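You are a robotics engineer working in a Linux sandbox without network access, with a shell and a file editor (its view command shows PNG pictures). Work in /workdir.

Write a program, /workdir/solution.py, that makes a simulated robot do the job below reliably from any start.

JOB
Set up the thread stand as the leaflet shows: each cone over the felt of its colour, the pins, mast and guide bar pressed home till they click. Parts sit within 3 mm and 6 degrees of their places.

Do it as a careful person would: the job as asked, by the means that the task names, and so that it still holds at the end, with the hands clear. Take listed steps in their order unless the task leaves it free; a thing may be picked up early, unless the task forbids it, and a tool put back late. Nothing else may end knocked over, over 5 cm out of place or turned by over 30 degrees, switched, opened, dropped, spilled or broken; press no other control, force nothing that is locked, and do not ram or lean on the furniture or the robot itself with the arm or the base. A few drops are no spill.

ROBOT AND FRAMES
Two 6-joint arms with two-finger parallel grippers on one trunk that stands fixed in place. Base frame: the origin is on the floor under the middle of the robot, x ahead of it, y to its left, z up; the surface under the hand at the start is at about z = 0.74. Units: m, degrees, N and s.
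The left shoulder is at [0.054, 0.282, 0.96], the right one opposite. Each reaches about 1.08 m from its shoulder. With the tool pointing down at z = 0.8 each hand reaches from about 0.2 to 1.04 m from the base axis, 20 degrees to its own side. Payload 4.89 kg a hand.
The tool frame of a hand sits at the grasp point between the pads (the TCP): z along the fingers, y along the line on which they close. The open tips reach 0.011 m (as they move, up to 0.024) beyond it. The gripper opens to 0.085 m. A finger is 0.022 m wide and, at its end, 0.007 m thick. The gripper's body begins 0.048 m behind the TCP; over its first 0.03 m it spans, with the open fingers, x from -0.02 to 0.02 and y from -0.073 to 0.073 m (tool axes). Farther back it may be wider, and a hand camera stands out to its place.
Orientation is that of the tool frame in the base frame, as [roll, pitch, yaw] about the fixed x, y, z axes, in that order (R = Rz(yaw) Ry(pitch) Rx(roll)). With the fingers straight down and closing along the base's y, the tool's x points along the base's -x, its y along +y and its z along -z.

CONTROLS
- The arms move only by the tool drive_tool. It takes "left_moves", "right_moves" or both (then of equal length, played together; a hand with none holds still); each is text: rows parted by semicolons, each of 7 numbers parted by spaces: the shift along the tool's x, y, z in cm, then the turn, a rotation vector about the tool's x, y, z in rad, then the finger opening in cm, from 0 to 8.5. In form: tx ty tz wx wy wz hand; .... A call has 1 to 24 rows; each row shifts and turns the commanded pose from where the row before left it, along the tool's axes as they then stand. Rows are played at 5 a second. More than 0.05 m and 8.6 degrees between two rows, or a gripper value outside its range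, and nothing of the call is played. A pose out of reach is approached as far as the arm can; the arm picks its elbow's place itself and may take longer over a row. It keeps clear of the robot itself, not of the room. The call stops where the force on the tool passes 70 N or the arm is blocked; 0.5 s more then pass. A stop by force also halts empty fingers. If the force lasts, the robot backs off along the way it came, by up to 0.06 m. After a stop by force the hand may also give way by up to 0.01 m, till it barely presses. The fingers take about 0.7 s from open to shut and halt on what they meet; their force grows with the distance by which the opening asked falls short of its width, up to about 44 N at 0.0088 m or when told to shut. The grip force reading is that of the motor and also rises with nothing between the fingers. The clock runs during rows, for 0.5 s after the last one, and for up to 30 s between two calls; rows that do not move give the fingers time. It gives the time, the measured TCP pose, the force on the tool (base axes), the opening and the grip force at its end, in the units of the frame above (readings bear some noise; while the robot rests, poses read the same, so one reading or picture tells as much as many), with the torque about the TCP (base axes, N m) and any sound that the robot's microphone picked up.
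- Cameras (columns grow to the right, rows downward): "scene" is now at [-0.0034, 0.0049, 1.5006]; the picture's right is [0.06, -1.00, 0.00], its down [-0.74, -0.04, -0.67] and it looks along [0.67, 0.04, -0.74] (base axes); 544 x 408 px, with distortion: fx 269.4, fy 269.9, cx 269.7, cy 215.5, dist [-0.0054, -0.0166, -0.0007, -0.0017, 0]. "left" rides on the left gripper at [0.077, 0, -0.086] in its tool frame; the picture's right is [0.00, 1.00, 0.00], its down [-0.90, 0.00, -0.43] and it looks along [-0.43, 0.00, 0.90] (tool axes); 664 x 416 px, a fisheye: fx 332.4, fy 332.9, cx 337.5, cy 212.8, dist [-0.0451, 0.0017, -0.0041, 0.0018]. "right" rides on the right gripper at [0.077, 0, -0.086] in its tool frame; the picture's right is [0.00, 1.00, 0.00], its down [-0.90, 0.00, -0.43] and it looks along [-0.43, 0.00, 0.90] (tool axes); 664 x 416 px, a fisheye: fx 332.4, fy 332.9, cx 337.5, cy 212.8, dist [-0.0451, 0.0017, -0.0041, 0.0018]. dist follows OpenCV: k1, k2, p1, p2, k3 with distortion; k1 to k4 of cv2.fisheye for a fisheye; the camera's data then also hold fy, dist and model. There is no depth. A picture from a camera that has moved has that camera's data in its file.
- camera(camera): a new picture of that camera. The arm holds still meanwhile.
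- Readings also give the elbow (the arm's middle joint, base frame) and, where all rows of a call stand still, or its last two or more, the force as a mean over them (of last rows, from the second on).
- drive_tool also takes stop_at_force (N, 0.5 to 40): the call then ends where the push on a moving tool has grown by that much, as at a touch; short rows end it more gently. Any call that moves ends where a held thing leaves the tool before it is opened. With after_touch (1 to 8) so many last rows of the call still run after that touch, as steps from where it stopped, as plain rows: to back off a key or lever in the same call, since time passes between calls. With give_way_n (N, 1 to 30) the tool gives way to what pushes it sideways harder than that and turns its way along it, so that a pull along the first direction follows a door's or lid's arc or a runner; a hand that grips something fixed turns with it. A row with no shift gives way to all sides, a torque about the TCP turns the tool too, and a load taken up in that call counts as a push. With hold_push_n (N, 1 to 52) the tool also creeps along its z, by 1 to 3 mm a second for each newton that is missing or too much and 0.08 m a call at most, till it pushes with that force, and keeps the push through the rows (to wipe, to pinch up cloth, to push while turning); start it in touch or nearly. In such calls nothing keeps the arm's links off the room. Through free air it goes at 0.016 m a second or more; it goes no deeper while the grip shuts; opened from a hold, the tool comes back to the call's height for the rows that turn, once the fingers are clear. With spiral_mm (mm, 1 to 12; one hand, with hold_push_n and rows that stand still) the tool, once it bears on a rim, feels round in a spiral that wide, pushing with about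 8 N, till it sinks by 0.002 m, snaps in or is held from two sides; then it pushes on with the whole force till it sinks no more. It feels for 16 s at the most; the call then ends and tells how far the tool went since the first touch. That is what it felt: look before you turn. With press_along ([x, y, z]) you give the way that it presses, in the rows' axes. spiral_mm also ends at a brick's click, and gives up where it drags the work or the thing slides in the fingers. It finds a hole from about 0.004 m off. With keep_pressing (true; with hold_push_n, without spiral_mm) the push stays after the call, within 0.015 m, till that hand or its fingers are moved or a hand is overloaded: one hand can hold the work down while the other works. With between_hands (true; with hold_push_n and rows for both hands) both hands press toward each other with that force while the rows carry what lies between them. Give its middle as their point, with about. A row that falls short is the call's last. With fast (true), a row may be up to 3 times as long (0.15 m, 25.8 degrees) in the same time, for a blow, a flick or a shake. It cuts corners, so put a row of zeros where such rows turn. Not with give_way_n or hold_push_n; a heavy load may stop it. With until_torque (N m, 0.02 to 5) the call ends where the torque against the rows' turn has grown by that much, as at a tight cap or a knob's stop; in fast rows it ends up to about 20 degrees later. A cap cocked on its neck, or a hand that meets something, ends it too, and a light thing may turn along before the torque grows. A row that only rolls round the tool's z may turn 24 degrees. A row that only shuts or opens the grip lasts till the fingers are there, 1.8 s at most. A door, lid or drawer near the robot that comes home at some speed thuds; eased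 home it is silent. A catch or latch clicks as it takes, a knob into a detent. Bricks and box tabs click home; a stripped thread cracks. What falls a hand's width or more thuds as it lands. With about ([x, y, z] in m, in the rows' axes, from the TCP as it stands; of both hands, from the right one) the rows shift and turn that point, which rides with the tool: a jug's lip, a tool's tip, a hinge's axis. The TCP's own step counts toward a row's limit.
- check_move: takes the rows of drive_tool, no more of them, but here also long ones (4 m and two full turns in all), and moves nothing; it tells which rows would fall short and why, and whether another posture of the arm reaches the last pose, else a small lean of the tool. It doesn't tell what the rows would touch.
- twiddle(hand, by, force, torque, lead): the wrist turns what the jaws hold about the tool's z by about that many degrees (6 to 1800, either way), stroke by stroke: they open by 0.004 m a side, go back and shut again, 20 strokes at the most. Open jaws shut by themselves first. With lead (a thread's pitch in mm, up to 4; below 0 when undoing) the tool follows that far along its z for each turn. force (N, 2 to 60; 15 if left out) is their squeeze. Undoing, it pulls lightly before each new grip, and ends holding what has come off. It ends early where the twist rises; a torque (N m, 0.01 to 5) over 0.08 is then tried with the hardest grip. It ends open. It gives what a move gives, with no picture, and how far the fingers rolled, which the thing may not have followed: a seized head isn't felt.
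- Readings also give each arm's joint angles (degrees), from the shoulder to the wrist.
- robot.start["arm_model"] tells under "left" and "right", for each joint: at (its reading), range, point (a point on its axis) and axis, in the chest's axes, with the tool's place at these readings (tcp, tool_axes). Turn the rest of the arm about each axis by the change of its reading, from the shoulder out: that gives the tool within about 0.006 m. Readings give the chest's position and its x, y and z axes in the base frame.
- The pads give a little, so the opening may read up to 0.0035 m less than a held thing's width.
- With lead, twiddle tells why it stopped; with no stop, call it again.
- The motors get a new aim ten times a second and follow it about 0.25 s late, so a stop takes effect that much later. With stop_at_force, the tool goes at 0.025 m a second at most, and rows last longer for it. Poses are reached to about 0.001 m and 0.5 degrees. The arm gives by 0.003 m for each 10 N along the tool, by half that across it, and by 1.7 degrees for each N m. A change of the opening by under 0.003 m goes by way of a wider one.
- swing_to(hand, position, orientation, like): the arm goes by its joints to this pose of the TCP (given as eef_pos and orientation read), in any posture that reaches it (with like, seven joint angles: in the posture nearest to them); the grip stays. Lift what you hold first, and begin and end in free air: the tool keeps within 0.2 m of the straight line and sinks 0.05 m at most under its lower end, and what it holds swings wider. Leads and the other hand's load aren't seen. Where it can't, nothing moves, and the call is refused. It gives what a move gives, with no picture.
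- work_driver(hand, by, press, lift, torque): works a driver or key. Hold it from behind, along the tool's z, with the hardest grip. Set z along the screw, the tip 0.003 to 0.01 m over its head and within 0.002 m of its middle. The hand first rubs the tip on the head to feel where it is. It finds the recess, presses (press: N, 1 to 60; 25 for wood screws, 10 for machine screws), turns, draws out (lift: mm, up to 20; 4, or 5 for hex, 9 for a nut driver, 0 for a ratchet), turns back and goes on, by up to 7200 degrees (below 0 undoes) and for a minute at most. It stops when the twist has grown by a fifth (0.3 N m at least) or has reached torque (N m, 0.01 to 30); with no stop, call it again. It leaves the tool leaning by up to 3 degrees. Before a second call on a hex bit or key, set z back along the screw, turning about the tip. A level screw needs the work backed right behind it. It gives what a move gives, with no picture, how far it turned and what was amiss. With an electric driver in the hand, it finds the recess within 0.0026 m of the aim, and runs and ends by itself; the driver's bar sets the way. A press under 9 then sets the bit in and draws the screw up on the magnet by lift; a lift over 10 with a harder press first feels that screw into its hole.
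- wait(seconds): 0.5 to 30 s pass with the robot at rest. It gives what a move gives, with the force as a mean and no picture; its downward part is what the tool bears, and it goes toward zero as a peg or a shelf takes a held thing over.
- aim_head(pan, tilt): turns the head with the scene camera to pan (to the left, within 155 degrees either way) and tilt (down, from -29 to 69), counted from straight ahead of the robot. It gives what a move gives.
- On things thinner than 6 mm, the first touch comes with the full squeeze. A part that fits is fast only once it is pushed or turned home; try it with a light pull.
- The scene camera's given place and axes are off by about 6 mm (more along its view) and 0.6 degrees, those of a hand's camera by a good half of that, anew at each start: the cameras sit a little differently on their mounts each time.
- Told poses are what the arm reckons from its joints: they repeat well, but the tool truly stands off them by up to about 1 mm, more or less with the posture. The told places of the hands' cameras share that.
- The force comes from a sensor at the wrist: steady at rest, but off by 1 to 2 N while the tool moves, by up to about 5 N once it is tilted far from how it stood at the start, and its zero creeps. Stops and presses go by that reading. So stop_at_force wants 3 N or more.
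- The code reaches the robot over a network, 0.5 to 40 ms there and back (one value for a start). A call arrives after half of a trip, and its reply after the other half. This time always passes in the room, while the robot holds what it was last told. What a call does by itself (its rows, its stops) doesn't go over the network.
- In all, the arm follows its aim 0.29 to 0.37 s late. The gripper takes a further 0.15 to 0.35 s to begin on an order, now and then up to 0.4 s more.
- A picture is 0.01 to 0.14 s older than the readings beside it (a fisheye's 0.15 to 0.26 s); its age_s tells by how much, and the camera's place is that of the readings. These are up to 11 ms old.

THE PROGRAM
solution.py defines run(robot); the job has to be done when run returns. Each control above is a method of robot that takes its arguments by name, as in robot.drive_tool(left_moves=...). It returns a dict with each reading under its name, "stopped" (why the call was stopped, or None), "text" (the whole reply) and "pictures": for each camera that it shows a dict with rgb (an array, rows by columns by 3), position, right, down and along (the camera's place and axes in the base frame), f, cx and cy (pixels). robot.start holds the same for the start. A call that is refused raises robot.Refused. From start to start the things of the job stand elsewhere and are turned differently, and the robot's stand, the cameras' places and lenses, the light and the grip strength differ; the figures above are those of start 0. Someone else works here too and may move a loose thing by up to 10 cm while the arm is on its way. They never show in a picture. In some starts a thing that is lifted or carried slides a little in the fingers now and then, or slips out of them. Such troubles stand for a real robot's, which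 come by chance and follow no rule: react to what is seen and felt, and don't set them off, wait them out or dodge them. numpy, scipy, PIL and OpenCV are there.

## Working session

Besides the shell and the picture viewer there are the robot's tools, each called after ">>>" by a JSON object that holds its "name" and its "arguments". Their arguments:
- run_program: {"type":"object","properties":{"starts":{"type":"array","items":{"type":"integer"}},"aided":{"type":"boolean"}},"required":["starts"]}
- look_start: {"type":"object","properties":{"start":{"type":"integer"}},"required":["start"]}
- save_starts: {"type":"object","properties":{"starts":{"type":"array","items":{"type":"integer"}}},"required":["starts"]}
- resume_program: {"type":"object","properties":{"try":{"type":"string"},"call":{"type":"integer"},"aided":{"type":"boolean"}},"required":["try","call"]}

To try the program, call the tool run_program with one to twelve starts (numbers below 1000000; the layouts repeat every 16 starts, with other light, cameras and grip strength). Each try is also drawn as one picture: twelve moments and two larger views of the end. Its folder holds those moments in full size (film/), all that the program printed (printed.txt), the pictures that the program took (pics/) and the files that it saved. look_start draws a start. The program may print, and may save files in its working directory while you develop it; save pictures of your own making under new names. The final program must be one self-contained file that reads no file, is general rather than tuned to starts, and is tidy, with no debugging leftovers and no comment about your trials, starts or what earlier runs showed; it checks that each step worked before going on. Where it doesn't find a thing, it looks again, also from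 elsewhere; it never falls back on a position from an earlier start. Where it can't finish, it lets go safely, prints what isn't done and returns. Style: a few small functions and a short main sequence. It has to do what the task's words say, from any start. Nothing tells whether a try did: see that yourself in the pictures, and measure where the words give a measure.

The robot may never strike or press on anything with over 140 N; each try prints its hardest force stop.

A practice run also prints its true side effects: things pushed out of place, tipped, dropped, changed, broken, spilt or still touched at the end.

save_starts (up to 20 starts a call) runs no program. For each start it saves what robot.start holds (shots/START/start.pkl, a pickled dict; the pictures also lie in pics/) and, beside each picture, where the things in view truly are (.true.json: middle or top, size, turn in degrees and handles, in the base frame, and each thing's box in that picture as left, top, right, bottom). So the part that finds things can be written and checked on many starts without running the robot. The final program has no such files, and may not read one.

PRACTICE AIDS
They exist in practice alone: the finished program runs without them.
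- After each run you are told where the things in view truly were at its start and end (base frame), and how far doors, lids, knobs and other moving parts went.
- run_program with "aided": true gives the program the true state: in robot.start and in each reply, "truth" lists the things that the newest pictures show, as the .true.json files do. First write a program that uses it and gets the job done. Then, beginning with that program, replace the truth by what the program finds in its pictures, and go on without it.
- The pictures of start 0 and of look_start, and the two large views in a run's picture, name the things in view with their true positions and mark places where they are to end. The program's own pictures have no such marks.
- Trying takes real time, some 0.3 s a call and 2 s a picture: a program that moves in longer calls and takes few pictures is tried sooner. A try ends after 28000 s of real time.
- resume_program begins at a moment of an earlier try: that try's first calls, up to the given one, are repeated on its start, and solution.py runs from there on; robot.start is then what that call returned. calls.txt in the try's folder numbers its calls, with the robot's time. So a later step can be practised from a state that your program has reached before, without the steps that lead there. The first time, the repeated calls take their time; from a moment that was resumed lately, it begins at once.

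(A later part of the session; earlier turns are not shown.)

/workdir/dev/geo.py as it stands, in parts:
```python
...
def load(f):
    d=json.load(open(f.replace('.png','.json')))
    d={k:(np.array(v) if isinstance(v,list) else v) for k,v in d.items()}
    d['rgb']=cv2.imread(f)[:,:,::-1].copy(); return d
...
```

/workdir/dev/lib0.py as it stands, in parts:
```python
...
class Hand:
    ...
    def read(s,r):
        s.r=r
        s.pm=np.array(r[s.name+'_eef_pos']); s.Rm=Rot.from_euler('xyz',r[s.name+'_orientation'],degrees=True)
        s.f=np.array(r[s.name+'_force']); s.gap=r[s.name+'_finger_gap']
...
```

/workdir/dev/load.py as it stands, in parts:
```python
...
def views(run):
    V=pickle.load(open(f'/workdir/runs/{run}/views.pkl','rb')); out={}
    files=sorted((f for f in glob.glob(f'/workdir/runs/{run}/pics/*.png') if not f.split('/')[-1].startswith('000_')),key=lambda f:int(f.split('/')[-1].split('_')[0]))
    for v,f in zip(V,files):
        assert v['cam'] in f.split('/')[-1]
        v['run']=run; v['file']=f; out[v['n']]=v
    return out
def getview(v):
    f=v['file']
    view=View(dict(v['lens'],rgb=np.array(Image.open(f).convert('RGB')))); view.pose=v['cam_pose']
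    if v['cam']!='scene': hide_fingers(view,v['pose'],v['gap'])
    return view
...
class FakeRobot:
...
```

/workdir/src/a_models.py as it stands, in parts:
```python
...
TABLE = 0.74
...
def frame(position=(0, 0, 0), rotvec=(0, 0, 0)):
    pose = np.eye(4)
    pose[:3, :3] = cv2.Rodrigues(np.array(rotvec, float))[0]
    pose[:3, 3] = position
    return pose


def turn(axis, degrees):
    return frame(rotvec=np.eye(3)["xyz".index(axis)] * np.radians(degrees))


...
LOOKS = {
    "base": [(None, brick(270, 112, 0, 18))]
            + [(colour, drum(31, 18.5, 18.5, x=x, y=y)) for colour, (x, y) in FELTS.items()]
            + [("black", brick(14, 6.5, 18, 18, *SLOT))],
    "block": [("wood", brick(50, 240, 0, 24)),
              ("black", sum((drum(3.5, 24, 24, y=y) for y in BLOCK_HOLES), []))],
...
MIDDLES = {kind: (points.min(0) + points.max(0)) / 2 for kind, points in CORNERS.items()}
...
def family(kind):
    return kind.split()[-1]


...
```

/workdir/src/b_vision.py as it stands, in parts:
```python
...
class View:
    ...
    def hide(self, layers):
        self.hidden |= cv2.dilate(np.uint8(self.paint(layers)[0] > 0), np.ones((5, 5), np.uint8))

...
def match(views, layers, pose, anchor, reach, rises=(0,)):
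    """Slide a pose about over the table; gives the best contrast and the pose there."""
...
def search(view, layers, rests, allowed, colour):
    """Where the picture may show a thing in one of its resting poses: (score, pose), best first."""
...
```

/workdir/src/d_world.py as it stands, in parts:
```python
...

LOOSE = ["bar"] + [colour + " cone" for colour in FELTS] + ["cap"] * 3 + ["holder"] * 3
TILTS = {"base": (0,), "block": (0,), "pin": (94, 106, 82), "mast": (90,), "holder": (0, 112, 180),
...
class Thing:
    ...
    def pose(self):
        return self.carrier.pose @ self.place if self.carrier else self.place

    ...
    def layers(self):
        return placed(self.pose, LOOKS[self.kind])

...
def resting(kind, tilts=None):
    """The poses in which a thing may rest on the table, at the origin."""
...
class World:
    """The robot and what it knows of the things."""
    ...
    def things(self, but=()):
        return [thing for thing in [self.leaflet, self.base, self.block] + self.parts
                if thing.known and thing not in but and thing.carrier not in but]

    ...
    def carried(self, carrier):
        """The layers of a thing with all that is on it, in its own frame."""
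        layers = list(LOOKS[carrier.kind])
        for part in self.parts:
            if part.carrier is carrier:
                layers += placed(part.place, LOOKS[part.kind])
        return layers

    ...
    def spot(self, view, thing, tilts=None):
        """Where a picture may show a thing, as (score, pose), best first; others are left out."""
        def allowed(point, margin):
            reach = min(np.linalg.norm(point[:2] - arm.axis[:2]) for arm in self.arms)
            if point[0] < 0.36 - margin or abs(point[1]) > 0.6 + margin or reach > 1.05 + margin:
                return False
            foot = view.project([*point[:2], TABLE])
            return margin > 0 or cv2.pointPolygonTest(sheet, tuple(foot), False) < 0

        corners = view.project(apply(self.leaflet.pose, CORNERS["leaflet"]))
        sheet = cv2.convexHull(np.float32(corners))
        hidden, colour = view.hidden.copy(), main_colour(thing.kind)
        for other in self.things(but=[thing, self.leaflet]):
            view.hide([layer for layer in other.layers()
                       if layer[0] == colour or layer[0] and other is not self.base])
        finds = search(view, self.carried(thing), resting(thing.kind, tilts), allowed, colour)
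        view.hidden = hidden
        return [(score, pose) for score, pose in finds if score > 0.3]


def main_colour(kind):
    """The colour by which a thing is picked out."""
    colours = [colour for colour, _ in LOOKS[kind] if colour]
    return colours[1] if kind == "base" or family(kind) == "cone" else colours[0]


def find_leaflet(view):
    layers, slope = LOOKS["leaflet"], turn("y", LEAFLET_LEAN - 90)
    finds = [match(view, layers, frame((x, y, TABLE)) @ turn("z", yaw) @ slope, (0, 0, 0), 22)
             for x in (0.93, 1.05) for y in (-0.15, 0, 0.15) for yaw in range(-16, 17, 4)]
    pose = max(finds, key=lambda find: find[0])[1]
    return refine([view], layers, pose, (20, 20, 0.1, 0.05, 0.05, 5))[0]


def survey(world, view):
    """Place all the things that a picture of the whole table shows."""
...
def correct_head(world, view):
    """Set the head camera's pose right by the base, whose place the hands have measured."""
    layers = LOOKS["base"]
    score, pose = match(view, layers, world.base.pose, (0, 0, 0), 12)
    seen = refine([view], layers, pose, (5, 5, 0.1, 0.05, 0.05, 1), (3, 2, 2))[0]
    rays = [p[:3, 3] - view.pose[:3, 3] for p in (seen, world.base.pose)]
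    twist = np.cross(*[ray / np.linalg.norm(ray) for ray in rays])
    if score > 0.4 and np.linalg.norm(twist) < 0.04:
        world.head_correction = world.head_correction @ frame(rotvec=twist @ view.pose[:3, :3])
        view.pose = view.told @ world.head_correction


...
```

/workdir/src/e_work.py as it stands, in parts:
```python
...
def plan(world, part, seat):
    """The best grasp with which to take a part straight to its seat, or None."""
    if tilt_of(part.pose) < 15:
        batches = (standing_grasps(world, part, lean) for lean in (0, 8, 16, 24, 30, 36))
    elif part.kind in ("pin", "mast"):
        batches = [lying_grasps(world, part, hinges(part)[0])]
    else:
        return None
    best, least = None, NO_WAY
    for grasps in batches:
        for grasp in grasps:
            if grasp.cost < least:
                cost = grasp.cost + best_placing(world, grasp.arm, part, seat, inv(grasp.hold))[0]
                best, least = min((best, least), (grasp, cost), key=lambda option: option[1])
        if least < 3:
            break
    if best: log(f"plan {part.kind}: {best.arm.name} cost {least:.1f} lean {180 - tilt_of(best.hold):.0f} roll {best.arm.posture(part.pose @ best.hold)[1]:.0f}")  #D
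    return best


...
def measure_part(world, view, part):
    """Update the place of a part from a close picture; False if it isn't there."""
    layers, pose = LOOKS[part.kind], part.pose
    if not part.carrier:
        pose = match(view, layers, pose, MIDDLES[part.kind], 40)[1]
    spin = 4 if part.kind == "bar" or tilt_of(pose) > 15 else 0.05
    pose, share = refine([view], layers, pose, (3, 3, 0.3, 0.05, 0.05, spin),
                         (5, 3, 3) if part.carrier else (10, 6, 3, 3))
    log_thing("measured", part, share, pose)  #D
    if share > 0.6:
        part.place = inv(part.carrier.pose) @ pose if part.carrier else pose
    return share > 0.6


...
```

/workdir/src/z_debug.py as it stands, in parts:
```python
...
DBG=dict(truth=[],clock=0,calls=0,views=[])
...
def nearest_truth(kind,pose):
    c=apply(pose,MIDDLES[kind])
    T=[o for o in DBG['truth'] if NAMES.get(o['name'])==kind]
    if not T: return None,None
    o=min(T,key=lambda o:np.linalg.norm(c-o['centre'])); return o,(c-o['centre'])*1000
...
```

```bash
cd /workdir && cat src/z_debug.py src/z_exp.py dev/build.py dev/load.py dev/cases.py dev/t.py; ls runs shots | head -80
```

```text
# ---- development logging (stripped from the final program)
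import pickle, time
NAMES={'thread stand base':'base','black cone holder':'holder','blue spool cap':'cap','spool pin':'pin','flat mast':'mast','orange guide bar':'bar','wooden pin block':'block',**{c+' thread cone':c+' cone' for c in FELTS}}
DBG=dict(truth=[],clock=0,calls=0,views=[])
np.set_printoptions(precision=4,suppress=True,linewidth=200)
class Logged:
    def __init__(s,r): s.r=r; s.start=r.start; s.Refused=r.Refused
    def __getattr__(s,n):
        def f(**k):
            rep=getattr(s.r,n)(**k); DBG['calls']+=1; DBG['clock']=rep.get('clock',DBG['clock'])
            if n=='camera': DBG['truth']=rep.get('truth') or []
            return rep
        return f
    def save(s): pickle.dump(DBG['views'],open('views.pkl','wb'))
def log(*a):
    if DBG.get('offline'): return print(*a)
    with open('log.txt','a') as f: print(f"[{DBG['calls']} {DBG['clock']:.0f}s]",*a,file=f)
def nearest_truth(kind,pose):
    c=apply(pose,MIDDLES[kind])
    T=[o for o in DBG['truth'] if NAMES.get(o['name'])==kind]
    if not T: return None,None
    o=min(T,key=lambda o:np.linalg.norm(c-o['centre'])); return o,(c-o['centre'])*1000
def log_thing(tag,thing,score,pose=None):
    pose=pose if pose is not None else (thing.pose if thing.known else None)
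    if pose is None: return log(tag,thing.kind,f'{score:.2f} unknown')
    o,e=nearest_truth(thing.kind,pose)
    s=f" err {e.round(1)} yaw {(yaw_of(pose)-o['yaw']+90)%180-90:.1f} tilt {o['tilt']}" if o else ''
    log(tag,thing.kind,f'{score:.2f}',pose[:3,3].round(4),f'{yaw_of(pose):.1f}'+s)
def log_grip(tag,arm,part,pose=None,goal=None):
    now=arm.pose@arm.grip; s=f'gap {arm.gap} F {arm.force}'
    if pose is not None:
        d=inv(arm.pose)@pose@inv(arm.grip); s+=f' shift {(arm.pose[:3,:3].T@(pose-now)[:3,3]*1000).round(1)} rot {np.degrees(rotvec_of(d)).round(1)}'
        o,e=nearest_truth(part.kind,pose)
        if o: s+=f" err(tool) {(arm.pose[:3,:3].T@e).round(1)} prior err {(arm.pose[:3,:3].T@nearest_truth(part.kind,now)[1]).round(1)} tilt {o['tilt']} vs {tilt_of(pose):.1f}"
    if goal is not None: s+=f' off {((now-goal)[:3,3]*1000).round(1)}'
    log(tag,part.kind,s,arm.heard)
def log_drive(arm,reply,options):
    if reply.get('heard') or (reply['stopped'] and not options) or 'spiral_mm' in options:
        log('  drive',arm.name,arm.pose[:3,3].round(3),'gap',arm.gap,'heard',reply.get('heard'),'|',(reply['stopped'] or '')[:150],reply.get(f'the {arm.name} tool went since the first touch',''))
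def log_view(arm,reply,view):
    DBG['views'].append(dict(n=DBG['calls'],cam=arm.name if arm else 'scene',truth=DBG['truth'],lens={k:v for k,v in view.lens.items() if k!='rgb'},cam_pose=view.pose,
        pose=arm and arm.pose,gap=arm and arm.gap,kind=arm and arm.part and arm.part.kind,fallen=DBG.get('fallen'),grip=arm and arm.grip))
    pickle.dump(DBG['views'],open('views.pkl','wb'))
def log_all(view):
    log('truth',[(NAMES.get(o['name'],o['name']),o['centre'],o['tilt']) for o in DBG['truth']])
KEYS={0: 0.31, 1: 0.325, 2: 0.288, 3: 0.356, 4: 0.034, 5: 0.393, 6: 0.494, 7: 0.286, 8: 0.247, 9: 0.226, 10: 0.284, 11: 0.225, 12: 0.245, 13: 0.128, 14: 0.415, 15: 0.536}
PLANS={8:['bar','holder','red cone','cap','pin'],9:['cap','green cone','holder','bar','mast'],10:['holder','yellow cone','bar','cap','pin'],
       11:['yellow cone','cap','bar','holder','mast'],12:['pin','holder','cap','red cone','bar'],13:['mast','bar','green cone','cap','holder']}
def drop_test(world):
    rng=np.random.default_rng(DBG['start']+DBG.get('seed',0))
    for kind in PLANS[DBG['start']]:
        seat=next(s for k,s in steps() if k==kind); log('=====',kind)
        def hold(): return world.busy_arm() or fetch(world,kind,seat)
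        if not persist(4,hold): continue
        arm=world.busy_arm(); part=arm.part
        try:
            g=Grasp(arm,inv(arm.grip),arm.gap,0.085)
            tool=best_spot(world,part,g,turn('x',rng.uniform(25,45))@turn('z',0 if kind=='bar' else 90))[1]
            world.go(arm,raised(tool,0.15)); arm.set_fingers(0.085); arm.forget(); world.robot.wait(seconds=1.5)
        except Trouble as t: log('exp',t); continue
        def again():
            if not part.known: find(world,part)
            if tilt_of(part.pose)<15 and kind not in('pin','mast'): return True
            return fetch(world,kind,seat)
        ok=persist(2 if kind in('pin','mast') else 6,again); log('RESULT',kind,ok)
        if world.busy_arm(): log('fit',persist(2,fit,world,kind,seat)); persist(1,finish,world)
        if not part.known: part.home=True
    persist(2,finish,world); log_all(world.overview())
_run=run
def run(robot):
    k=robot.start['left_eef_pos'][0]+robot.start['right_eef_pos'][1]
    st=min(KEYS,key=lambda s:abs(KEYS[s]-k)); DBG['start']=st
    if abs(KEYS[st]-k)<0.001 and st in PLANS: DBG['experiment']=drop_test
    _run(robot)
import glob,sys,re
final=len(sys.argv)>1 and sys.argv[1]=='final'
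s=''.join(open(f).read() for f in sorted(glob.glob('/workdir/src/[a-y]_*.py' if final else '/workdir/src/[a-z]_*.py')))
if final: s=''.join(l for l in s.splitlines(True) if not l.rstrip().endswith('#D'))
open('/workdir/solution.py','w').write(s); compile(s,'solution.py','exec'); print(len(s.splitlines()),'lines')
import sys,glob,pickle,json,time
sys.path.insert(0,'/workdir/dev')
exec(''.join(open(f).read() for f in sorted(glob.glob('/workdir/src/[a-z]_*.py'))))
DBG['offline']=True
from geo import load
np.set_printoptions(precision=4,suppress=True,linewidth=160)
NAMES={'thread stand base':'base','black cone holder':'holder','blue spool cap':'cap','spool pin':'pin','flat mast':'mast','orange guide bar':'bar','wooden pin block':'block',**{c+' thread cone':c+' cone' for c in FELTS}}
def tpose(o): return frame([*o['centre'][:2],o['foot_top_z'][0]])@turn('z',o['yaw'])
def overlay(view,layers,im=None,k=3,edges=True):
    if im is None: im=cv2.resize(view.lens['rgb'][:,:,::-1],None,fx=k,fy=k,interpolation=cv2.INTER_CUBIC)
    n,P,px,nr=contour(view,layers)
    for p in px: cv2.circle(im,tuple(np.int32((p+.5)*k*16-8)),14,(255,0,255),-1,cv2.LINE_AA,4)
    return im
from PIL import Image
def views(run):
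    V=pickle.load(open(f'/workdir/runs/{run}/views.pkl','rb')); out={}
    files=sorted((f for f in glob.glob(f'/workdir/runs/{run}/pics/*.png') if not f.split('/')[-1].startswith('000_')),key=lambda f:int(f.split('/')[-1].split('_')[0]))
    for v,f in zip(V,files):
        assert v['cam'] in f.split('/')[-1]
        v['run']=run; v['file']=f; out[v['n']]=v
    return out
def getview(v):
    f=v['file']
    view=View(dict(v['lens'],rgb=np.array(Image.open(f).convert('RGB')))); view.pose=v['cam_pose']
    if v['cam']!='scene': hide_fingers(view,v['pose'],v['gap'])
    return view
def hide_fingers(view,pose,gap):
    boxes = hand_boxes(gap)
    fingers = [piece + middle for middle, half in boxes[[0, 3, 4, 5, 6, 7, 8]]
               for piece in brick(*half[:2] * 2000, -half[2] * 1000, half[2] * 1000)]
    view.hide(placed(pose, [(None, fingers)]))

def grid(ims,out,cols):
    h=max(i.shape[0] for i in ims); w=max(i.shape[1] for i in ims)
    ims=[np.pad(i,((0,h-i.shape[0]),(0,w-i.shape[1]),(0,0))) for i in ims]
    while len(ims)%cols: ims.append(np.zeros_like(ims[0]))
    cv2.imwrite(out,np.vstack([np.hstack(ims[i:i+cols]) for i in range(0,len(ims),cols)]))
class FakeRobot:
    def __init__(s,start=0): s.start=pickle.load(open(f'/workdir/shots/{start}/start.pkl','rb'))

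def true_world(st):
    w=World(FakeRobot(st)); T={}
    for f in glob.glob(f'/workdir/shots/{st}/pics/*.true.json'):
        J=json.load(open(f)); J=J if isinstance(J,list) else J.get('things') or J.get('truth')
        for o in J: T[(o['name'],tuple(o['centre']))]=o
    T=list(T.values()); w.leaflet.place=find_leaflet(View(w.robot.start['pictures']['scene']))
    pins=[o for o in T if NAMES.get(o['name'])=='mast']
    for o in T:
        k=NAMES.get(o['name'])
        if k in ('base','block'): getattr(w,k).place=tpose(o)
        elif k in LOOSE: next(p for p in w.parts if p.kind==k and p.place is None).place=tpose(o)
    if not w.block.known: w.block.place=frame((0.7,0.9,TABLE))
    elif pins and np.linalg.norm(w.parts[-1].pose[:2,3]-pins[0]['centre'][:2])>0.02: w.block.place=w.block.place@turn('z',180)
    if w.base.pose[0,1]<0: w.base.place=w.base.place@turn('z',180)
    for a in w.arms: a.pose=a.aim=a.rest
    return w
import re
def study_cases(runs):
    out=[]
    for run in runs:
        V=views(run); ns=sorted(V)
        for l in open(f'/workdir/runs/{run}/log.txt'):
            m=re.match(r'\[(\d+) \d+s\] study (\S+) tilt (\d+) (.*?) (\d\.\d\d) \[',l)
            if not m: continue
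            n=int(m[1]); kind=m[4]; pair=[V[k] for k in ns if k<=n][-2:]
            T=[o for v in pair for o in v['truth'] if NAMES.get(o['name'])==kind]
            mid=(pair[0]['pose'][:3,3]+pair[1]['pose'][:3,3])/2
            if kind in('pin','mast'): T=[o for o in T if o['tilt']>30]
            o=min(T,key=lambda o:np.linalg.norm((o['centre']-mid)[:2])) if T else None
            d=np.linalg.norm((o['centre']-mid)[:2]) if o else 9
            out.append(dict(run=run,n=n,kind=kind,pair=pair,o=o,d=d,mid=mid))
    return out
def crop(view,pt,size=(400,300),k=1.3,im=None):
    c=view.project(pt); im=view.lens['rgb'][:,:,::-1] if im is None else im
    return cv2.warpAffine(np.ascontiguousarray(im),np.float32([[k,0,size[0]/2-k*c[0]],[0,k,size[1]/2-k*c[1]]]),size,flags=cv2.INTER_CUBIC)
import os; os.environ['OMP_NUM_THREADS']=os.environ['OPENBLAS_NUM_THREADS']='1'
exec(open('/workdir/dev/load.py').read()); exec(open('/workdir/dev/cases.py').read())
cv2.setNumThreads(1)
import multiprocessing as mp
C=study_cases([f'008_start{s}' for s in (2,6,8,9,10,11,12,13)]); seen={}; D=[]
for c in C:
    if c['o'] and c['d']<(0.06 if c['kind'] in('pin','mast') else 0.03):
        key=(c['run'],c['kind'],c['o']['tilt']//20); seen[key]=seen.get(key,0)+1
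        if seen[key]<=(2 if c['kind']=='bar' else 1): D.append(c)
def one(i):
    global log
    c=D[i]; L=[]; log=lambda *a:L.append(a); kind=c['kind']; vs=[getview(v) for v in c['pair']]; t=time.time()
    pt=np.array(c['o']['centre'])+[0.012,-0.012,0]
    merit,pose=recognise(vs,kind,[shifted(r,(pt-apply(r,MIDDLES[kind]))*[1,1,0]) for r in resting(kind)])
    rivals=[float(a[-1].split()[-1]) for a in L if a[4]@pose[:3,2]<0.8]
    ims=[crop(v,c['o']['centre'],(300,240),1.0,overlay(v,v.facing(pose,LOOKS[kind]),k=1)) for v in vs] if kind in('pin','mast') or merit<0.9 else []
    return f"{c['run'][4:]} {c['n']} {kind} tilt {tilt_of(pose):.0f}/{c['o']['tilt']} err {((apply(pose,MIDDLES[kind])-c['o']['centre'])*1000).round()} merit {merit:.2f} rival {max(rivals,default=0):.2f} {time.time()-t:.0f}s",ims
if __name__=='__main__':
    with mp.Pool(2) as p: R=p.map(one,range(len(D)),1)
    for r in sorted(R,key=lambda r:r[0].split()[2]): print(r[0])
    grid(sum([r[1] for r in R],[]),'/workdir/o.png',6)
runs:
002_start0
003_start0
004_start0
004_start1
004_start2
005_start0
005_start1
005_start2
006_start3
007_start0
007_start1
007_start2
007_start3
007_start4
007_start5
007_start6
007_start7
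008_start0
008_start1
008_start10
008_start11
008_start12
008_start13
008_start2
008_start3
008_start6
008_start7
008_start8
008_start9

shots:
0
1
10
11
12
13
14
15
2
3
4
5
6
7
8
9
```

View /workdir/start0/pics/000_scene.png

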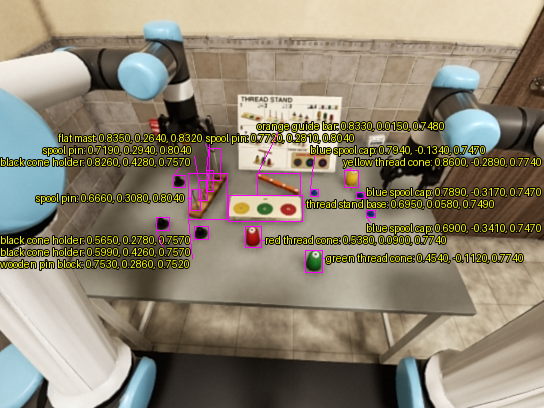

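```bash
cd /workdir && for r in runs/007_* runs/008_start{0,1,2,3,6,7}; do echo "== $r"; grep -h -E "slipped|TROUBLE" $r/log.txt | head -4; done; tail -n 3 runs/008_start0/calls.txt; grep -n -B12 -A6 "slipped" runs/008_start2/log.txt | cut -c1-220 | head -40
```

```text
== runs/007_start0
[134 234s] TROUBLE holder the holder slipped out of the fingers
== runs/007_start1
[260 432s] TROUBLE mast the fingers did not get the mast
[268 442s] TROUBLE mast the fingers did not get the mast
[276 453s] TROUBLE mast the fingers did not get the mast
[284 463s] TROUBLE mast the fingers did not get the mast
== runs/007_start2
[255 430s] TROUBLE mast the fingers did not get the mast
[263 441s] TROUBLE mast the fingers did not get the mast
[271 452s] TROUBLE mast the fingers did not get the mast
[279 462s] TROUBLE mast the fingers did not get the mast
== runs/007_start3
[117 211s] TROUBLE holder the holder slipped out of the fingers
[275 475s] TROUBLE mast the fingers did not get the mast
[283 485s] TROUBLE mast the fingers did not get the mast
[291 496s] TROUBLE mast the fingers did not get the mast
== runs/007_start4
[269 460s] TROUBLE mast the fingers did not get the mast
[277 470s] TROUBLE mast the fingers did not get the mast
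[285 481s] TROUBLE mast the fingers did not get the mast
[293 491s] TROUBLE mast the fingers did not get the mast
== runs/007_start5
== runs/007_start6
[154 303s] TROUBLE yellow cone the yellow cone slipped out of the fingers
== runs/007_start7
[253 430s] TROUBLE mast the fingers did not get the mast
[261 440s] TROUBLE mast the fingers did not get the mast
[269 450s] TROUBLE mast the fingers did not get the mast
[277 460s] TROUBLE mast the fingers did not get the mast
== runs/008_start0
== runs/008_start1
== runs/008_start2
[56 163s] TROUBLE the pin slipped out of the fingers
[119 324s] TROUBLE no hand can get at the pin
[125 338s] TROUBLE no hand can get at the pin
[227 607s] TROUBLE the pin is nowhere to be seen
== runs/008_start3
== runs/008_start6
[132 291s] TROUBLE the fingers did not get the holder
[146 344s] TROUBLE the fingers did not get the holder
[160 397s] TROUBLE the fingers did not get the holder
[174 450s] TROUBLE the fingers did not get the holder
== runs/008_start7
281 471.9 s camera
282 477.1 s drive_tool
283 477.1 s camera
55-[46 140s]    guess 1.5 tilt 141 [ 0.6649 -0.1372  0.7351] [ 0.35  0.53 -0.77] [0.65 0.83]
56-[46 140s]    guess 1.49 tilt 150 [ 0.6651 -0.14    0.7364] [ 0.49  0.09 -0.87] [0.78 0.89]
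57-[46 140s]    guess 1.49 tilt 149 [ 0.665  -0.1389  0.7357] [ 0.43  0.29 -0.85] [0.74 0.88]
58-[46 140s]    guess 1.49 tilt 143 [ 0.6653 -0.1413  0.7369] [ 0.57 -0.18 -0.8 ] [0.67 0.84]
59-[46 140s] study 0.95 tilt 180 cap 1.00 [ 0.6628 -0.1405  0.7424] -1.6 err [ -0.2   1.5 -11.6] yaw -5.6 tilt 0
60-[46 140s] plan pin: left cost 0.5 lean 0 roll -0
61-[46 140s] travel right [ 0.36 -0.42  1.05] cost 0.56 top 1.050
62-[47 146s] travel left [0.56  0.171 0.905] cost 0.46 top 1.050
63-[50 151s] measured pin 0.98 [0.5614 0.1692 0.752 ] -87.4 err [1.4 1.2 0.5] yaw -1.4 tilt 0
64-[53 156s] shut pin gap 0.0076 F [-0.3 -0.3  0.3] 
65-[55 158s] travel left [0.5   0.019 0.872] cost 0.25 top 0.911
66-[56 163s]   drive left [0.5   0.019 0.871] gap 0.0 heard None | stopped in row 15 (left hand): the held thing left the tool; the commanded pose is now the measured one 
67:[56 163s] TROUBLE the pin slipped out of the fingers
68-[56 163s] travel left [0.501 0.019 0.9  ] cost 0.03 top 0.900
69-[59 165s] travel left [0.501 0.019 0.9  ] cost 0.00 top 0.900
70-[62 171s]    guess 0.48 tilt 0 [0.5053 0.0209 0.6679] [0. 0. 1.] [0.   0.06]
71-[62 171s]    guess 0.37 tilt 86 [ 0.5152 -0.019   0.7437] [-1.   -0.    0.08] [0.21 0.12]
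72-[62 171s]    guess 0.35 tilt 85 [ 0.5197 -0.0193  0.7535] [ 1.   -0.02  0.09] [0.28 0.15]
73-[62 171s]    guess 0.35 tilt 98 [ 0.5172 -0.0228  0.7466] [-0.99 -0.   -0.14] [0.21 0.13]
```

```bash
cd /workdir && cp -r src src_v2 && python3 - <<'EOF'
import re
p='src/d_world.py'; s=open(p).read()
s=s.replace('''        hidden, colour = view.hidden.copy(), main_colour(thing.kind)
        for other in self.things(but=[thing, self.leaflet]):
            view.hide([layer for layer in other.layers()
                       if layer[0] == colour or layer[0] and other is not self.base])
        finds = search(view, self.carried(thing), resting(thing.kind, tilts), allowed, colour)
        view.hidden = hidden
        return [(score, pose) for score, pose in finds if score > 0.3]
''','''        hidden, colour = view.hidden.copy(), main_colour(thing.kind)
        self.hide_others(view, thing)
        finds = search(view, self.carried(thing), resting(thing.kind, tilts), allowed, colour)
        view.hidden = hidden
        return finds

    def hide_others(self, view, thing):
        """Leave out of a picture the known things, or the bits of them, that a thing resembles."""
        colour = main_colour(thing.kind)
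        for other in self.things(but=[thing, self.leaflet]):
            low = other in (self.base, self.block)
            view.hide([layer for layer in other.layers() if layer[0] == colour or not low])
''')
s=s.replace('''    colours = [colour for colour, _ in LOOKS[kind] if colour]
    return colours[1] if kind == "base" or family(kind) == "cone" else colours[0]
''','''    if kind in RODS:
        return "shiny"
    colours = [colour for colour, _ in LOOKS[kind] if colour]
    return colours[1] if kind == "base" or family(kind) == "cone" else colours[0]
''')
s=s.replace('''LOOSE = ["bar"]''','''RODS = ("pin", "mast")
LOOSE = ["bar"]''')
s=s.replace('''    finds = [match(view, layers, frame((x, y, TABLE)) @ turn("z", yaw) @ slope, (0, 0, 0), 22)
''','''    finds = [match([view], layers, frame((x, y, TABLE)) @ turn("z", yaw) @ slope, (0, 0, 0), 0.09)
''')
s=s.replace('''match(view, layers, world.base.pose, (0, 0, 0), 12)''','''match([view], layers, world.base.pose, (0, 0, 0), 0.045)''')
open(p,'w').write(s)
p='src/e_work.py'; s=open(p).read()
s=s.replace('''match(view, layers, pose, MIDDLES[part.kind], 40)[1]''','''match([view], layers, pose, MIDDLES[part.kind], 0.022)[1]''')
s=s.replace('in ("pin", "mast")','in RODS')
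open(p,'w').write(s)
EOF
cat > dev/sv.py <<'EOF'
import os; os.environ['OMP_NUM_THREADS']=os.environ['OPENBLAS_NUM_THREADS']='1'
exec(open('/workdir/dev/load.py').read())
cv2.setNumThreads(1)
import multiprocessing as mp
runs=sorted(r.split('/')[-1] for r in glob.glob('/workdir/runs/00[789]_*')+glob.glob('/workdir/runs/01*'))
if len(sys.argv)>1: runs=[r for r in runs if re.search(sys.argv[1],r)]
def one(run):
    global log
    log=lambda *a:None
    V=views(run); sc=[v for v in V.values() if v['cam']=='scene'][1]
    view=getview(sc); w=World(FakeRobot(0)); t=time.time()
    S={}
    global log_thing
    log_thing=lambda tag,th,score,pose=None:S.__setitem__(th,score)
    survey(w,view); DBG['truth']=sc['truth']; out=[]
    for th in [w.base,w.block]+w.parts[:10]:
        if not th.known: out.append(f'{th.kind}:missed'); continue
        o,e=nearest_truth(th.kind,th.pose)
        if o is None: out.append(f'{th.kind}:notruth {S[th]:.2f}')
        elif np.linalg.norm(e[:2])>15 or S[th]<0.45: out.append(f'{th.kind}:{S[th]:.2f} err {np.linalg.norm(e[:2]):.0f}')
    return f'{run} {time.time()-t:.0f}s leaflet {w.leaflet.pose[:2,3].round(3)} {out}'
if __name__=='__main__':
    with mp.Pool(2) as p:
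        for r in p.map(one,runs,1): print(r)
EOF
sed -i 's/^import sys,glob,pickle,json,time/import sys,glob,pickle,json,time,re/' dev/load.py; python3 dev/sv.py
```

```text
007_start0 6s leaflet [ 0.956 -0.007] ['base:1.06 err 19', 'block:notruth 0.58', 'bar:0.78 err 28', 'yellow cone:0.67 err 29', 'green cone:0.60 err 20', 'red cone:0.70 err 20', 'cap:0.78 err 21', 'cap:0.77 err 25', 'cap:0.76 err 22', 'holder:0.59 err 17', 'holder:0.59 err 16', 'holder:0.51 err 24']
007_start1 7s leaflet [1.052 0.052] ['block:notruth 0.48']
007_start2 6s leaflet [1.028 0.066] ['block:notruth 0.49', 'cap:missed']
007_start3 8s leaflet [0.964 0.178] ['block:notruth 0.58']
007_start4 8s leaflet [1.029 0.011] ['base:1.05 err 17', 'block:notruth 0.58', 'bar:0.63 err 17', 'cap:0.79 err 16', 'cap:0.76 err 18', 'cap:0.75 err 17', 'holder:0.57 err 15', 'holder:0.55 err 15', 'holder:0.47 err 16']
007_start5 9s leaflet [0.914 0.113] ['block:notruth 0.61']
007_start6 10s leaflet [0.939 0.186] ['block:notruth 0.60']
007_start7 11s leaflet [ 1.006 -0.068] ['block:notruth 0.55', 'holder:0.58 err 17', 'holder:0.54 err 20']
008_start0 9s leaflet [ 0.956 -0.007] ['base:1.09 err 19', 'block:notruth 0.57', 'bar:0.78 err 26', 'yellow cone:0.68 err 29', 'green cone:0.59 err 21', 'red cone:0.69 err 20', 'cap:0.80 err 22', 'cap:0.76 err 22', 'cap:0.75 err 25', 'holder:0.60 err 15', 'holder:0.59 err 17', 'holder:0.51 err 24']
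008_start1 10s leaflet [1.052 0.052] ['block:notruth 0.48']
008_start10 10s leaflet [0.958 0.115] ['block:notruth 0.54', 'yellow cone:0.70 err 16', 'red cone:0.70 err 16']
008_start11 8s leaflet [ 1.017 -0.082] ['block:notruth 0.49', 'cap:missed']
008_start12 10s leaflet [1.061 0.009] ['base:1.15 err 16', 'block:notruth 0.49', 'bar:0.68 err 16', 'yellow cone:0.72 err 17', 'green cone:0.61 err 20', 'red cone:0.67 err 19', 'cap:0.80 err 16', 'cap:0.78 err 18', 'holder:0.59 err 16', 'holder:0.54 err 18', 'holder:0.48 err 19']
008_start13 11s leaflet [0.89  0.129] ['cap:0.70 err 18']
008_start2 6s leaflet [1.028 0.067] ['block:notruth 0.47', 'cap:missed']
008_start3 8s leaflet [0.964 0.178] ['block:notruth 0.58']
008_start6 10s leaflet [0.939 0.189] ['block:notruth 0.58']
008_start7 10s leaflet [ 1.006 -0.068] ['block:notruth 0.59', 'green cone:0.65 err 17', 'holder:0.58 err 17', 'holder:0.54 err 20']
008_start8 9s leaflet [0.972 0.033] ['base:1.01 err 21', 'block:notruth 0.55', 'bar:0.70 err 22', 'yellow cone:0.72 err 22', 'green cone:0.60 err 21', 'red cone:0.66 err 19', 'cap:0.83 err 20', 'cap:0.80 err 20', 'cap:0.78 err 20', 'holder:0.60 err 24', 'holder:0.60 err 24', 'holder:0.54 err 29']
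008_start9 6s leaflet [0.972 0.089] ['block:notruth 0.65']
```

```bash
cd /workdir && grep -v guess runs/008_start8/log.txt | awk '/===== red cone/,/===== cap/' | cut -c1-200 | grep -v "travel" | head -40; grep -v guess runs/008_start9/log.txt | awk '/===== green cone/,/===== holder/' | cut -c1-200 | grep -v "travel" | head -20
```

```text
[336 872s] ===== red cone
[336 872s] plan red cone: left cost 0.2 lean 0 roll -4
[339 878s] measured red cone 0.98 [0.5466 0.106  0.7398] 0.0 err [-0.4  1.  -0.2] yaw 26.0 tilt 0
[342 883s] shut red cone gap 0.0448 F [-0.6 -0.8  0.7] thudthud
[346 890s]   drive left [0.449 0.142 0.95 ] gap 0.0852 heard thud |  
[353 903s] study 0.01 tilt 97 red cone 0.05 [0.5098 0.1363 0.8134] -78.7 err [-65.4 -12.4  48.5] yaw 21.3 tilt 94
[355 908s] spotted tilt 94 red cone 0.52 [0.5082 0.1437 0.7662] 80.0 err [-0.4 -4.2  2.8] yaw 0.0 tilt 94
[361 920s] study 0.81 tilt 94 red cone 0.92 [0.5073 0.1431 0.7635] 89.5 err [-0.8  0.7 -0.1] yaw 9.5 tilt 94
[361 920s] turnover red cone: left cost 2.8 tilt 94->0 leans 50 44 rolls -7 -12 [0.5702 0.4543 0.7866]
[364 929s] measured red cone 0.93 [0.5077 0.1422 0.7634] 89.7 err [-0.4 -0.  -0.2] yaw 9.7 tilt 94
[367 935s] shut red cone gap 0.044 F [-1.3 -1.7  2.8] thudthudthud
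[379 957s] study 0.42 tilt 86 red cone 0.22 [0.6455 0.5128 0.7604] -45.6 err [-8.7 -6.   1.7] yaw 21.4 tilt 94
[381 962s] spotted tilt 94 red cone 0.52 [0.5964 0.4737 0.7662] 120.0 err [-4.2 -4.3  2.8] yaw 7.0 tilt 94
[387 972s] study 0.75 tilt 94 red cone 0.85 [0.6003 0.4778 0.7636] 122.0 err [-1.   0.7 -0.1] yaw 9.0 tilt 94
[387 972s] turnover red cone: left cost 2.8 tilt 94->0 leans 50 44 rolls -5 -12 [0.5701 0.4543 0.7866]
[390 980s] measured red cone 0.84 [0.6007 0.4776 0.7636] 122.5 err [-0.7  0.7 -0.1] yaw 9.5 tilt 94
[393 988s] shut red cone gap 0.0468 F [-0.3 -0.2  1. ] thudthudthud
[405 1011s] study 0.39 tilt 83 red cone 0.22 [0.6433 0.5176 0.7581] -43.4 err [-8.9 -7.9  1.4] yaw 20.6 tilt 94
[407 1016s] spotted tilt 94 red cone 0.51 [0.5963 0.4772 0.7662] 120.0 err [-3.3 -6.8  2.8] yaw 4.0 tilt 94
[413 1027s] study 0.77 tilt 94 red cone 0.92 [0.6011 0.4821 0.7631] 124.5 err [-0.1  0.5 -0.4] yaw 8.5 tilt 94
[413 1027s] turnover red cone: left cost 2.8 tilt 94->0 leans 50 44 rolls -6 -12 [0.5702 0.4543 0.7866]
[416 1034s] measured red cone 0.86 [0.6015 0.4818 0.7631] 124.7 err [ 0.2  0.4 -0.5] yaw 8.7 tilt 94
[419 1040s] shut red cone gap 0.0436 F [-0.1 -0.7  1.3] thudthudthud
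[431 1062s] study 0.50 tilt 83 red cone 0.35 [0.6488 0.5101 0.7572] -49.6 err [-5.9 -3.8  0.2] yaw 21.4 tilt 94
[433 1069s] spotted tilt 94 red cone 0.52 [0.5946 0.4704 0.7662] 120.0 err [-5.  -4.6  2.8] yaw 11.0 tilt 94
[439 1079s] study 0.77 tilt 94 red cone 0.91 [0.5983 0.4763 0.7635] 117.9 err [-0.8  0.4 -0.1] yaw 8.9 tilt 94
[439 1079s] turnover red cone: left cost 2.8 tilt 94->0 leans 50 44 rolls -4 -12 [0.5702 0.4543 0.7866]
[442 1088s] measured red cone 0.85 [0.599  0.4757 0.7634] 118.7 err [-0.4  0.2 -0.2] yaw 9.7 tilt 94
[445 1093s] shut red cone gap 0.044 F [-0.4 -0.7  0.6] thudthudthud
[457 1115s] study 0.49 tilt 85 red cone 0.30 [0.6482 0.5083 0.7583] -47.2 err [-5.7 -3.7  0.2] yaw 21.8 tilt 94
[459 1122s] spotted tilt 94 red cone 0.52 [0.5915 0.4669 0.7662] 120.0 err [-8.2 -5.2  2.8] yaw 9.0 tilt 94
[465 1132s] study 0.77 tilt 94 red cone 0.86 [0.5993 0.4733 0.7629] 119.6 err [-0.2  1.1 -0.6] yaw 8.6 tilt 94
[465 1132s] turnover red cone: left cost 2.8 tilt 94->0 leans 50 44 rolls -4 -12 [0.5702 0.4543 0.7866]
[468 1140s] measured red cone 0.87 [0.5997 0.4728 0.7629] 120.4 err [-0.1  0.9 -0.6] yaw 9.4 tilt 94
[471 1146s] shut red cone gap 0.044 F [-0.5 -0.3  1.3] thudthudthud
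[483 1168s] study 0.24 tilt 85 red cone 0.16 [0.6466 0.4972 0.7596] -69.7 err [-20.2  -9.6   1.6] yaw -2.7 tilt 94
[485 1174s] spotted tilt 94 red cone 0.53 [0.6015 0.4719 0.7662] 120.0 err [-4.2 -6.1  2.8] yaw 7.0 tilt 94
[491 1184s] study 0.77 tilt 94 red cone 0.89 [0.606  0.478  0.7631] 122.3 err [-0.4  1.1 -0.5] yaw 9.3 tilt 94
[491 1184s] turnover red cone: left cost 2.8 tilt 94->0 leans 50 44 rolls -5 -12 [0.5702 0.4543 0.7866]
[494 1193s] measured red cone 0.88 [0.6065 0.4775 0.7631] 123.1 err [-0.1  1.  -0.6] yaw 10.1 tilt 94
[66 211s] ===== green cone
[66 211s] plan green cone: right cost 0.6 lean 0 roll 2
[69 216s] measured green cone 0.98 [ 0.694  -0.2577  0.7398] 0.0 err [ 0.   1.3 -0.2] yaw -7.0 tilt 0
[72 221s] shut green cone gap 0.0456 F [0.4 0.1 0.1] thud
[76 230s]   drive right [0.45  0.014 0.949] gap 0.0852 heard thud |  
[84 248s] study 0.08 tilt 93 green cone 0.11 [0.4644 0.0249 0.7907] 91.0 err [-44.7  -6.5  27.8] yaw -10.0 tilt 94
[86 254s] spotted tilt 94 green cone 0.50 [0.5044 0.0289 0.7662] 100.0 err [-5.2  2.8  2.8] yaw -1.0 tilt 94
[92 266s] study 0.81 tilt 94 green cone 0.94 [0.5082 0.033  0.7631] 91.3 err [-0.9  1.8 -0.1] yaw -9.7 tilt 94
[92 266s] turnover green cone: left cost 2.8 tilt 94->0 leans 50 44 rolls -14 2 [0.5688 0.3    0.7867]
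[95 280s] measured green cone 0.92 [0.5082 0.0325 0.763 ] 91.3 err [-0.8  1.3 -0.2] yaw -9.7 tilt 94
[98 286s] shut green cone gap 0.0441 F [1.3 2.2 0.2] 
[110 309s] study 0.79 tilt 0 green cone 0.95 [0.5793 0.3013 0.74  ] 1.1 err [-0.7  2.3  0. ] yaw -20.9 tilt 0
[110 309s] RESULT green cone True
[110 309s] ===== holder
```

```bash
cd /workdir && ls runs/008_start8 runs/008_start8/film | head -30; sed -n 362,376p runs/008_start8/calls.txt; grep -v guess runs/008_start8/log.txt | awk '/^\[361 /,/^\[379 /' | cut -c1-200; head -c 1500 runs/008_start8/printed.txt
```

```text
runs/008_start8:
calls.txt
film
film.png
log.txt
pics
printed.txt
solution.py
views.pkl

runs/008_start8/film:
00_0s.png
01_52s.png
02_91s.png
03_152s.png
04_269s.png
05_385s.png
06_621s.png
07_840s.png
08_1016s.png
09_1174s.png
10_1378s.png
11_1471s.png
362 928.3 s drive_tool
363 929.3 s wait
364 929.3 s camera
365 930.5 s drive_tool
366 932.8 s drive_tool
367 934.8 s drive_tool
368 936.0 s drive_tool
369 936.9 s drive_tool
370 941.1 s drive_tool
371 942.5 s drive_tool
372 943.9 s drive_tool
373 946.0 s drive_tool
374 949.7 s drive_tool
375 950.7 s wait
376 950.7 s camera
[361 920s] study 0.81 tilt 94 red cone 0.92 [0.5073 0.1431 0.7635] 89.5 err [-0.8  0.7 -0.1] yaw 9.5 tilt 94
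[361 920s] turnover red cone: left cost 2.8 tilt 94->0 leans 50 44 rolls -7 -12 [0.5702 0.4543 0.7866]
[361 920s] travel left [0.553 0.143 0.832] cost 0.08 top 0.900
[364 929s] measured red cone 0.93 [0.5077 0.1422 0.7634] 89.7 err [-0.4 -0.  -0.2] yaw 9.7 tilt 94
[367 935s] shut red cone gap 0.044 F [-1.3 -1.7  2.8] thudthudthud
[369 937s] travel left [0.57  0.454 0.817] cost 0.42 top 0.865
[373 946s] travel left [0.581 0.46  0.9  ] cost 0.05 top 0.900
[376 951s] travel left [0.581 0.46  0.9  ] cost 0.00 top 0.900
[379 957s] study 0.42 tilt 86 red cone 0.22 [0.6455 0.5128 0.7604] -45.6 err [-8.7 -6.   1.7] yaw 21.4 tilt 94
the fingers did not get the bar
the fingers did not get the bar
the bar slipped out of the fingers
the fingers did not get the bar
the bar slipped out of the fingers
the fingers did not get the holder
the fingers did not get the holder
the fingers did not get the holder
the holder is nowhere to be seen
the fingers did not get the cap
the fingers did not get the cap
the fingers did not get the cap
the fingers did not get the cap
no hand can get at the pin
no hand can get at the pin
```

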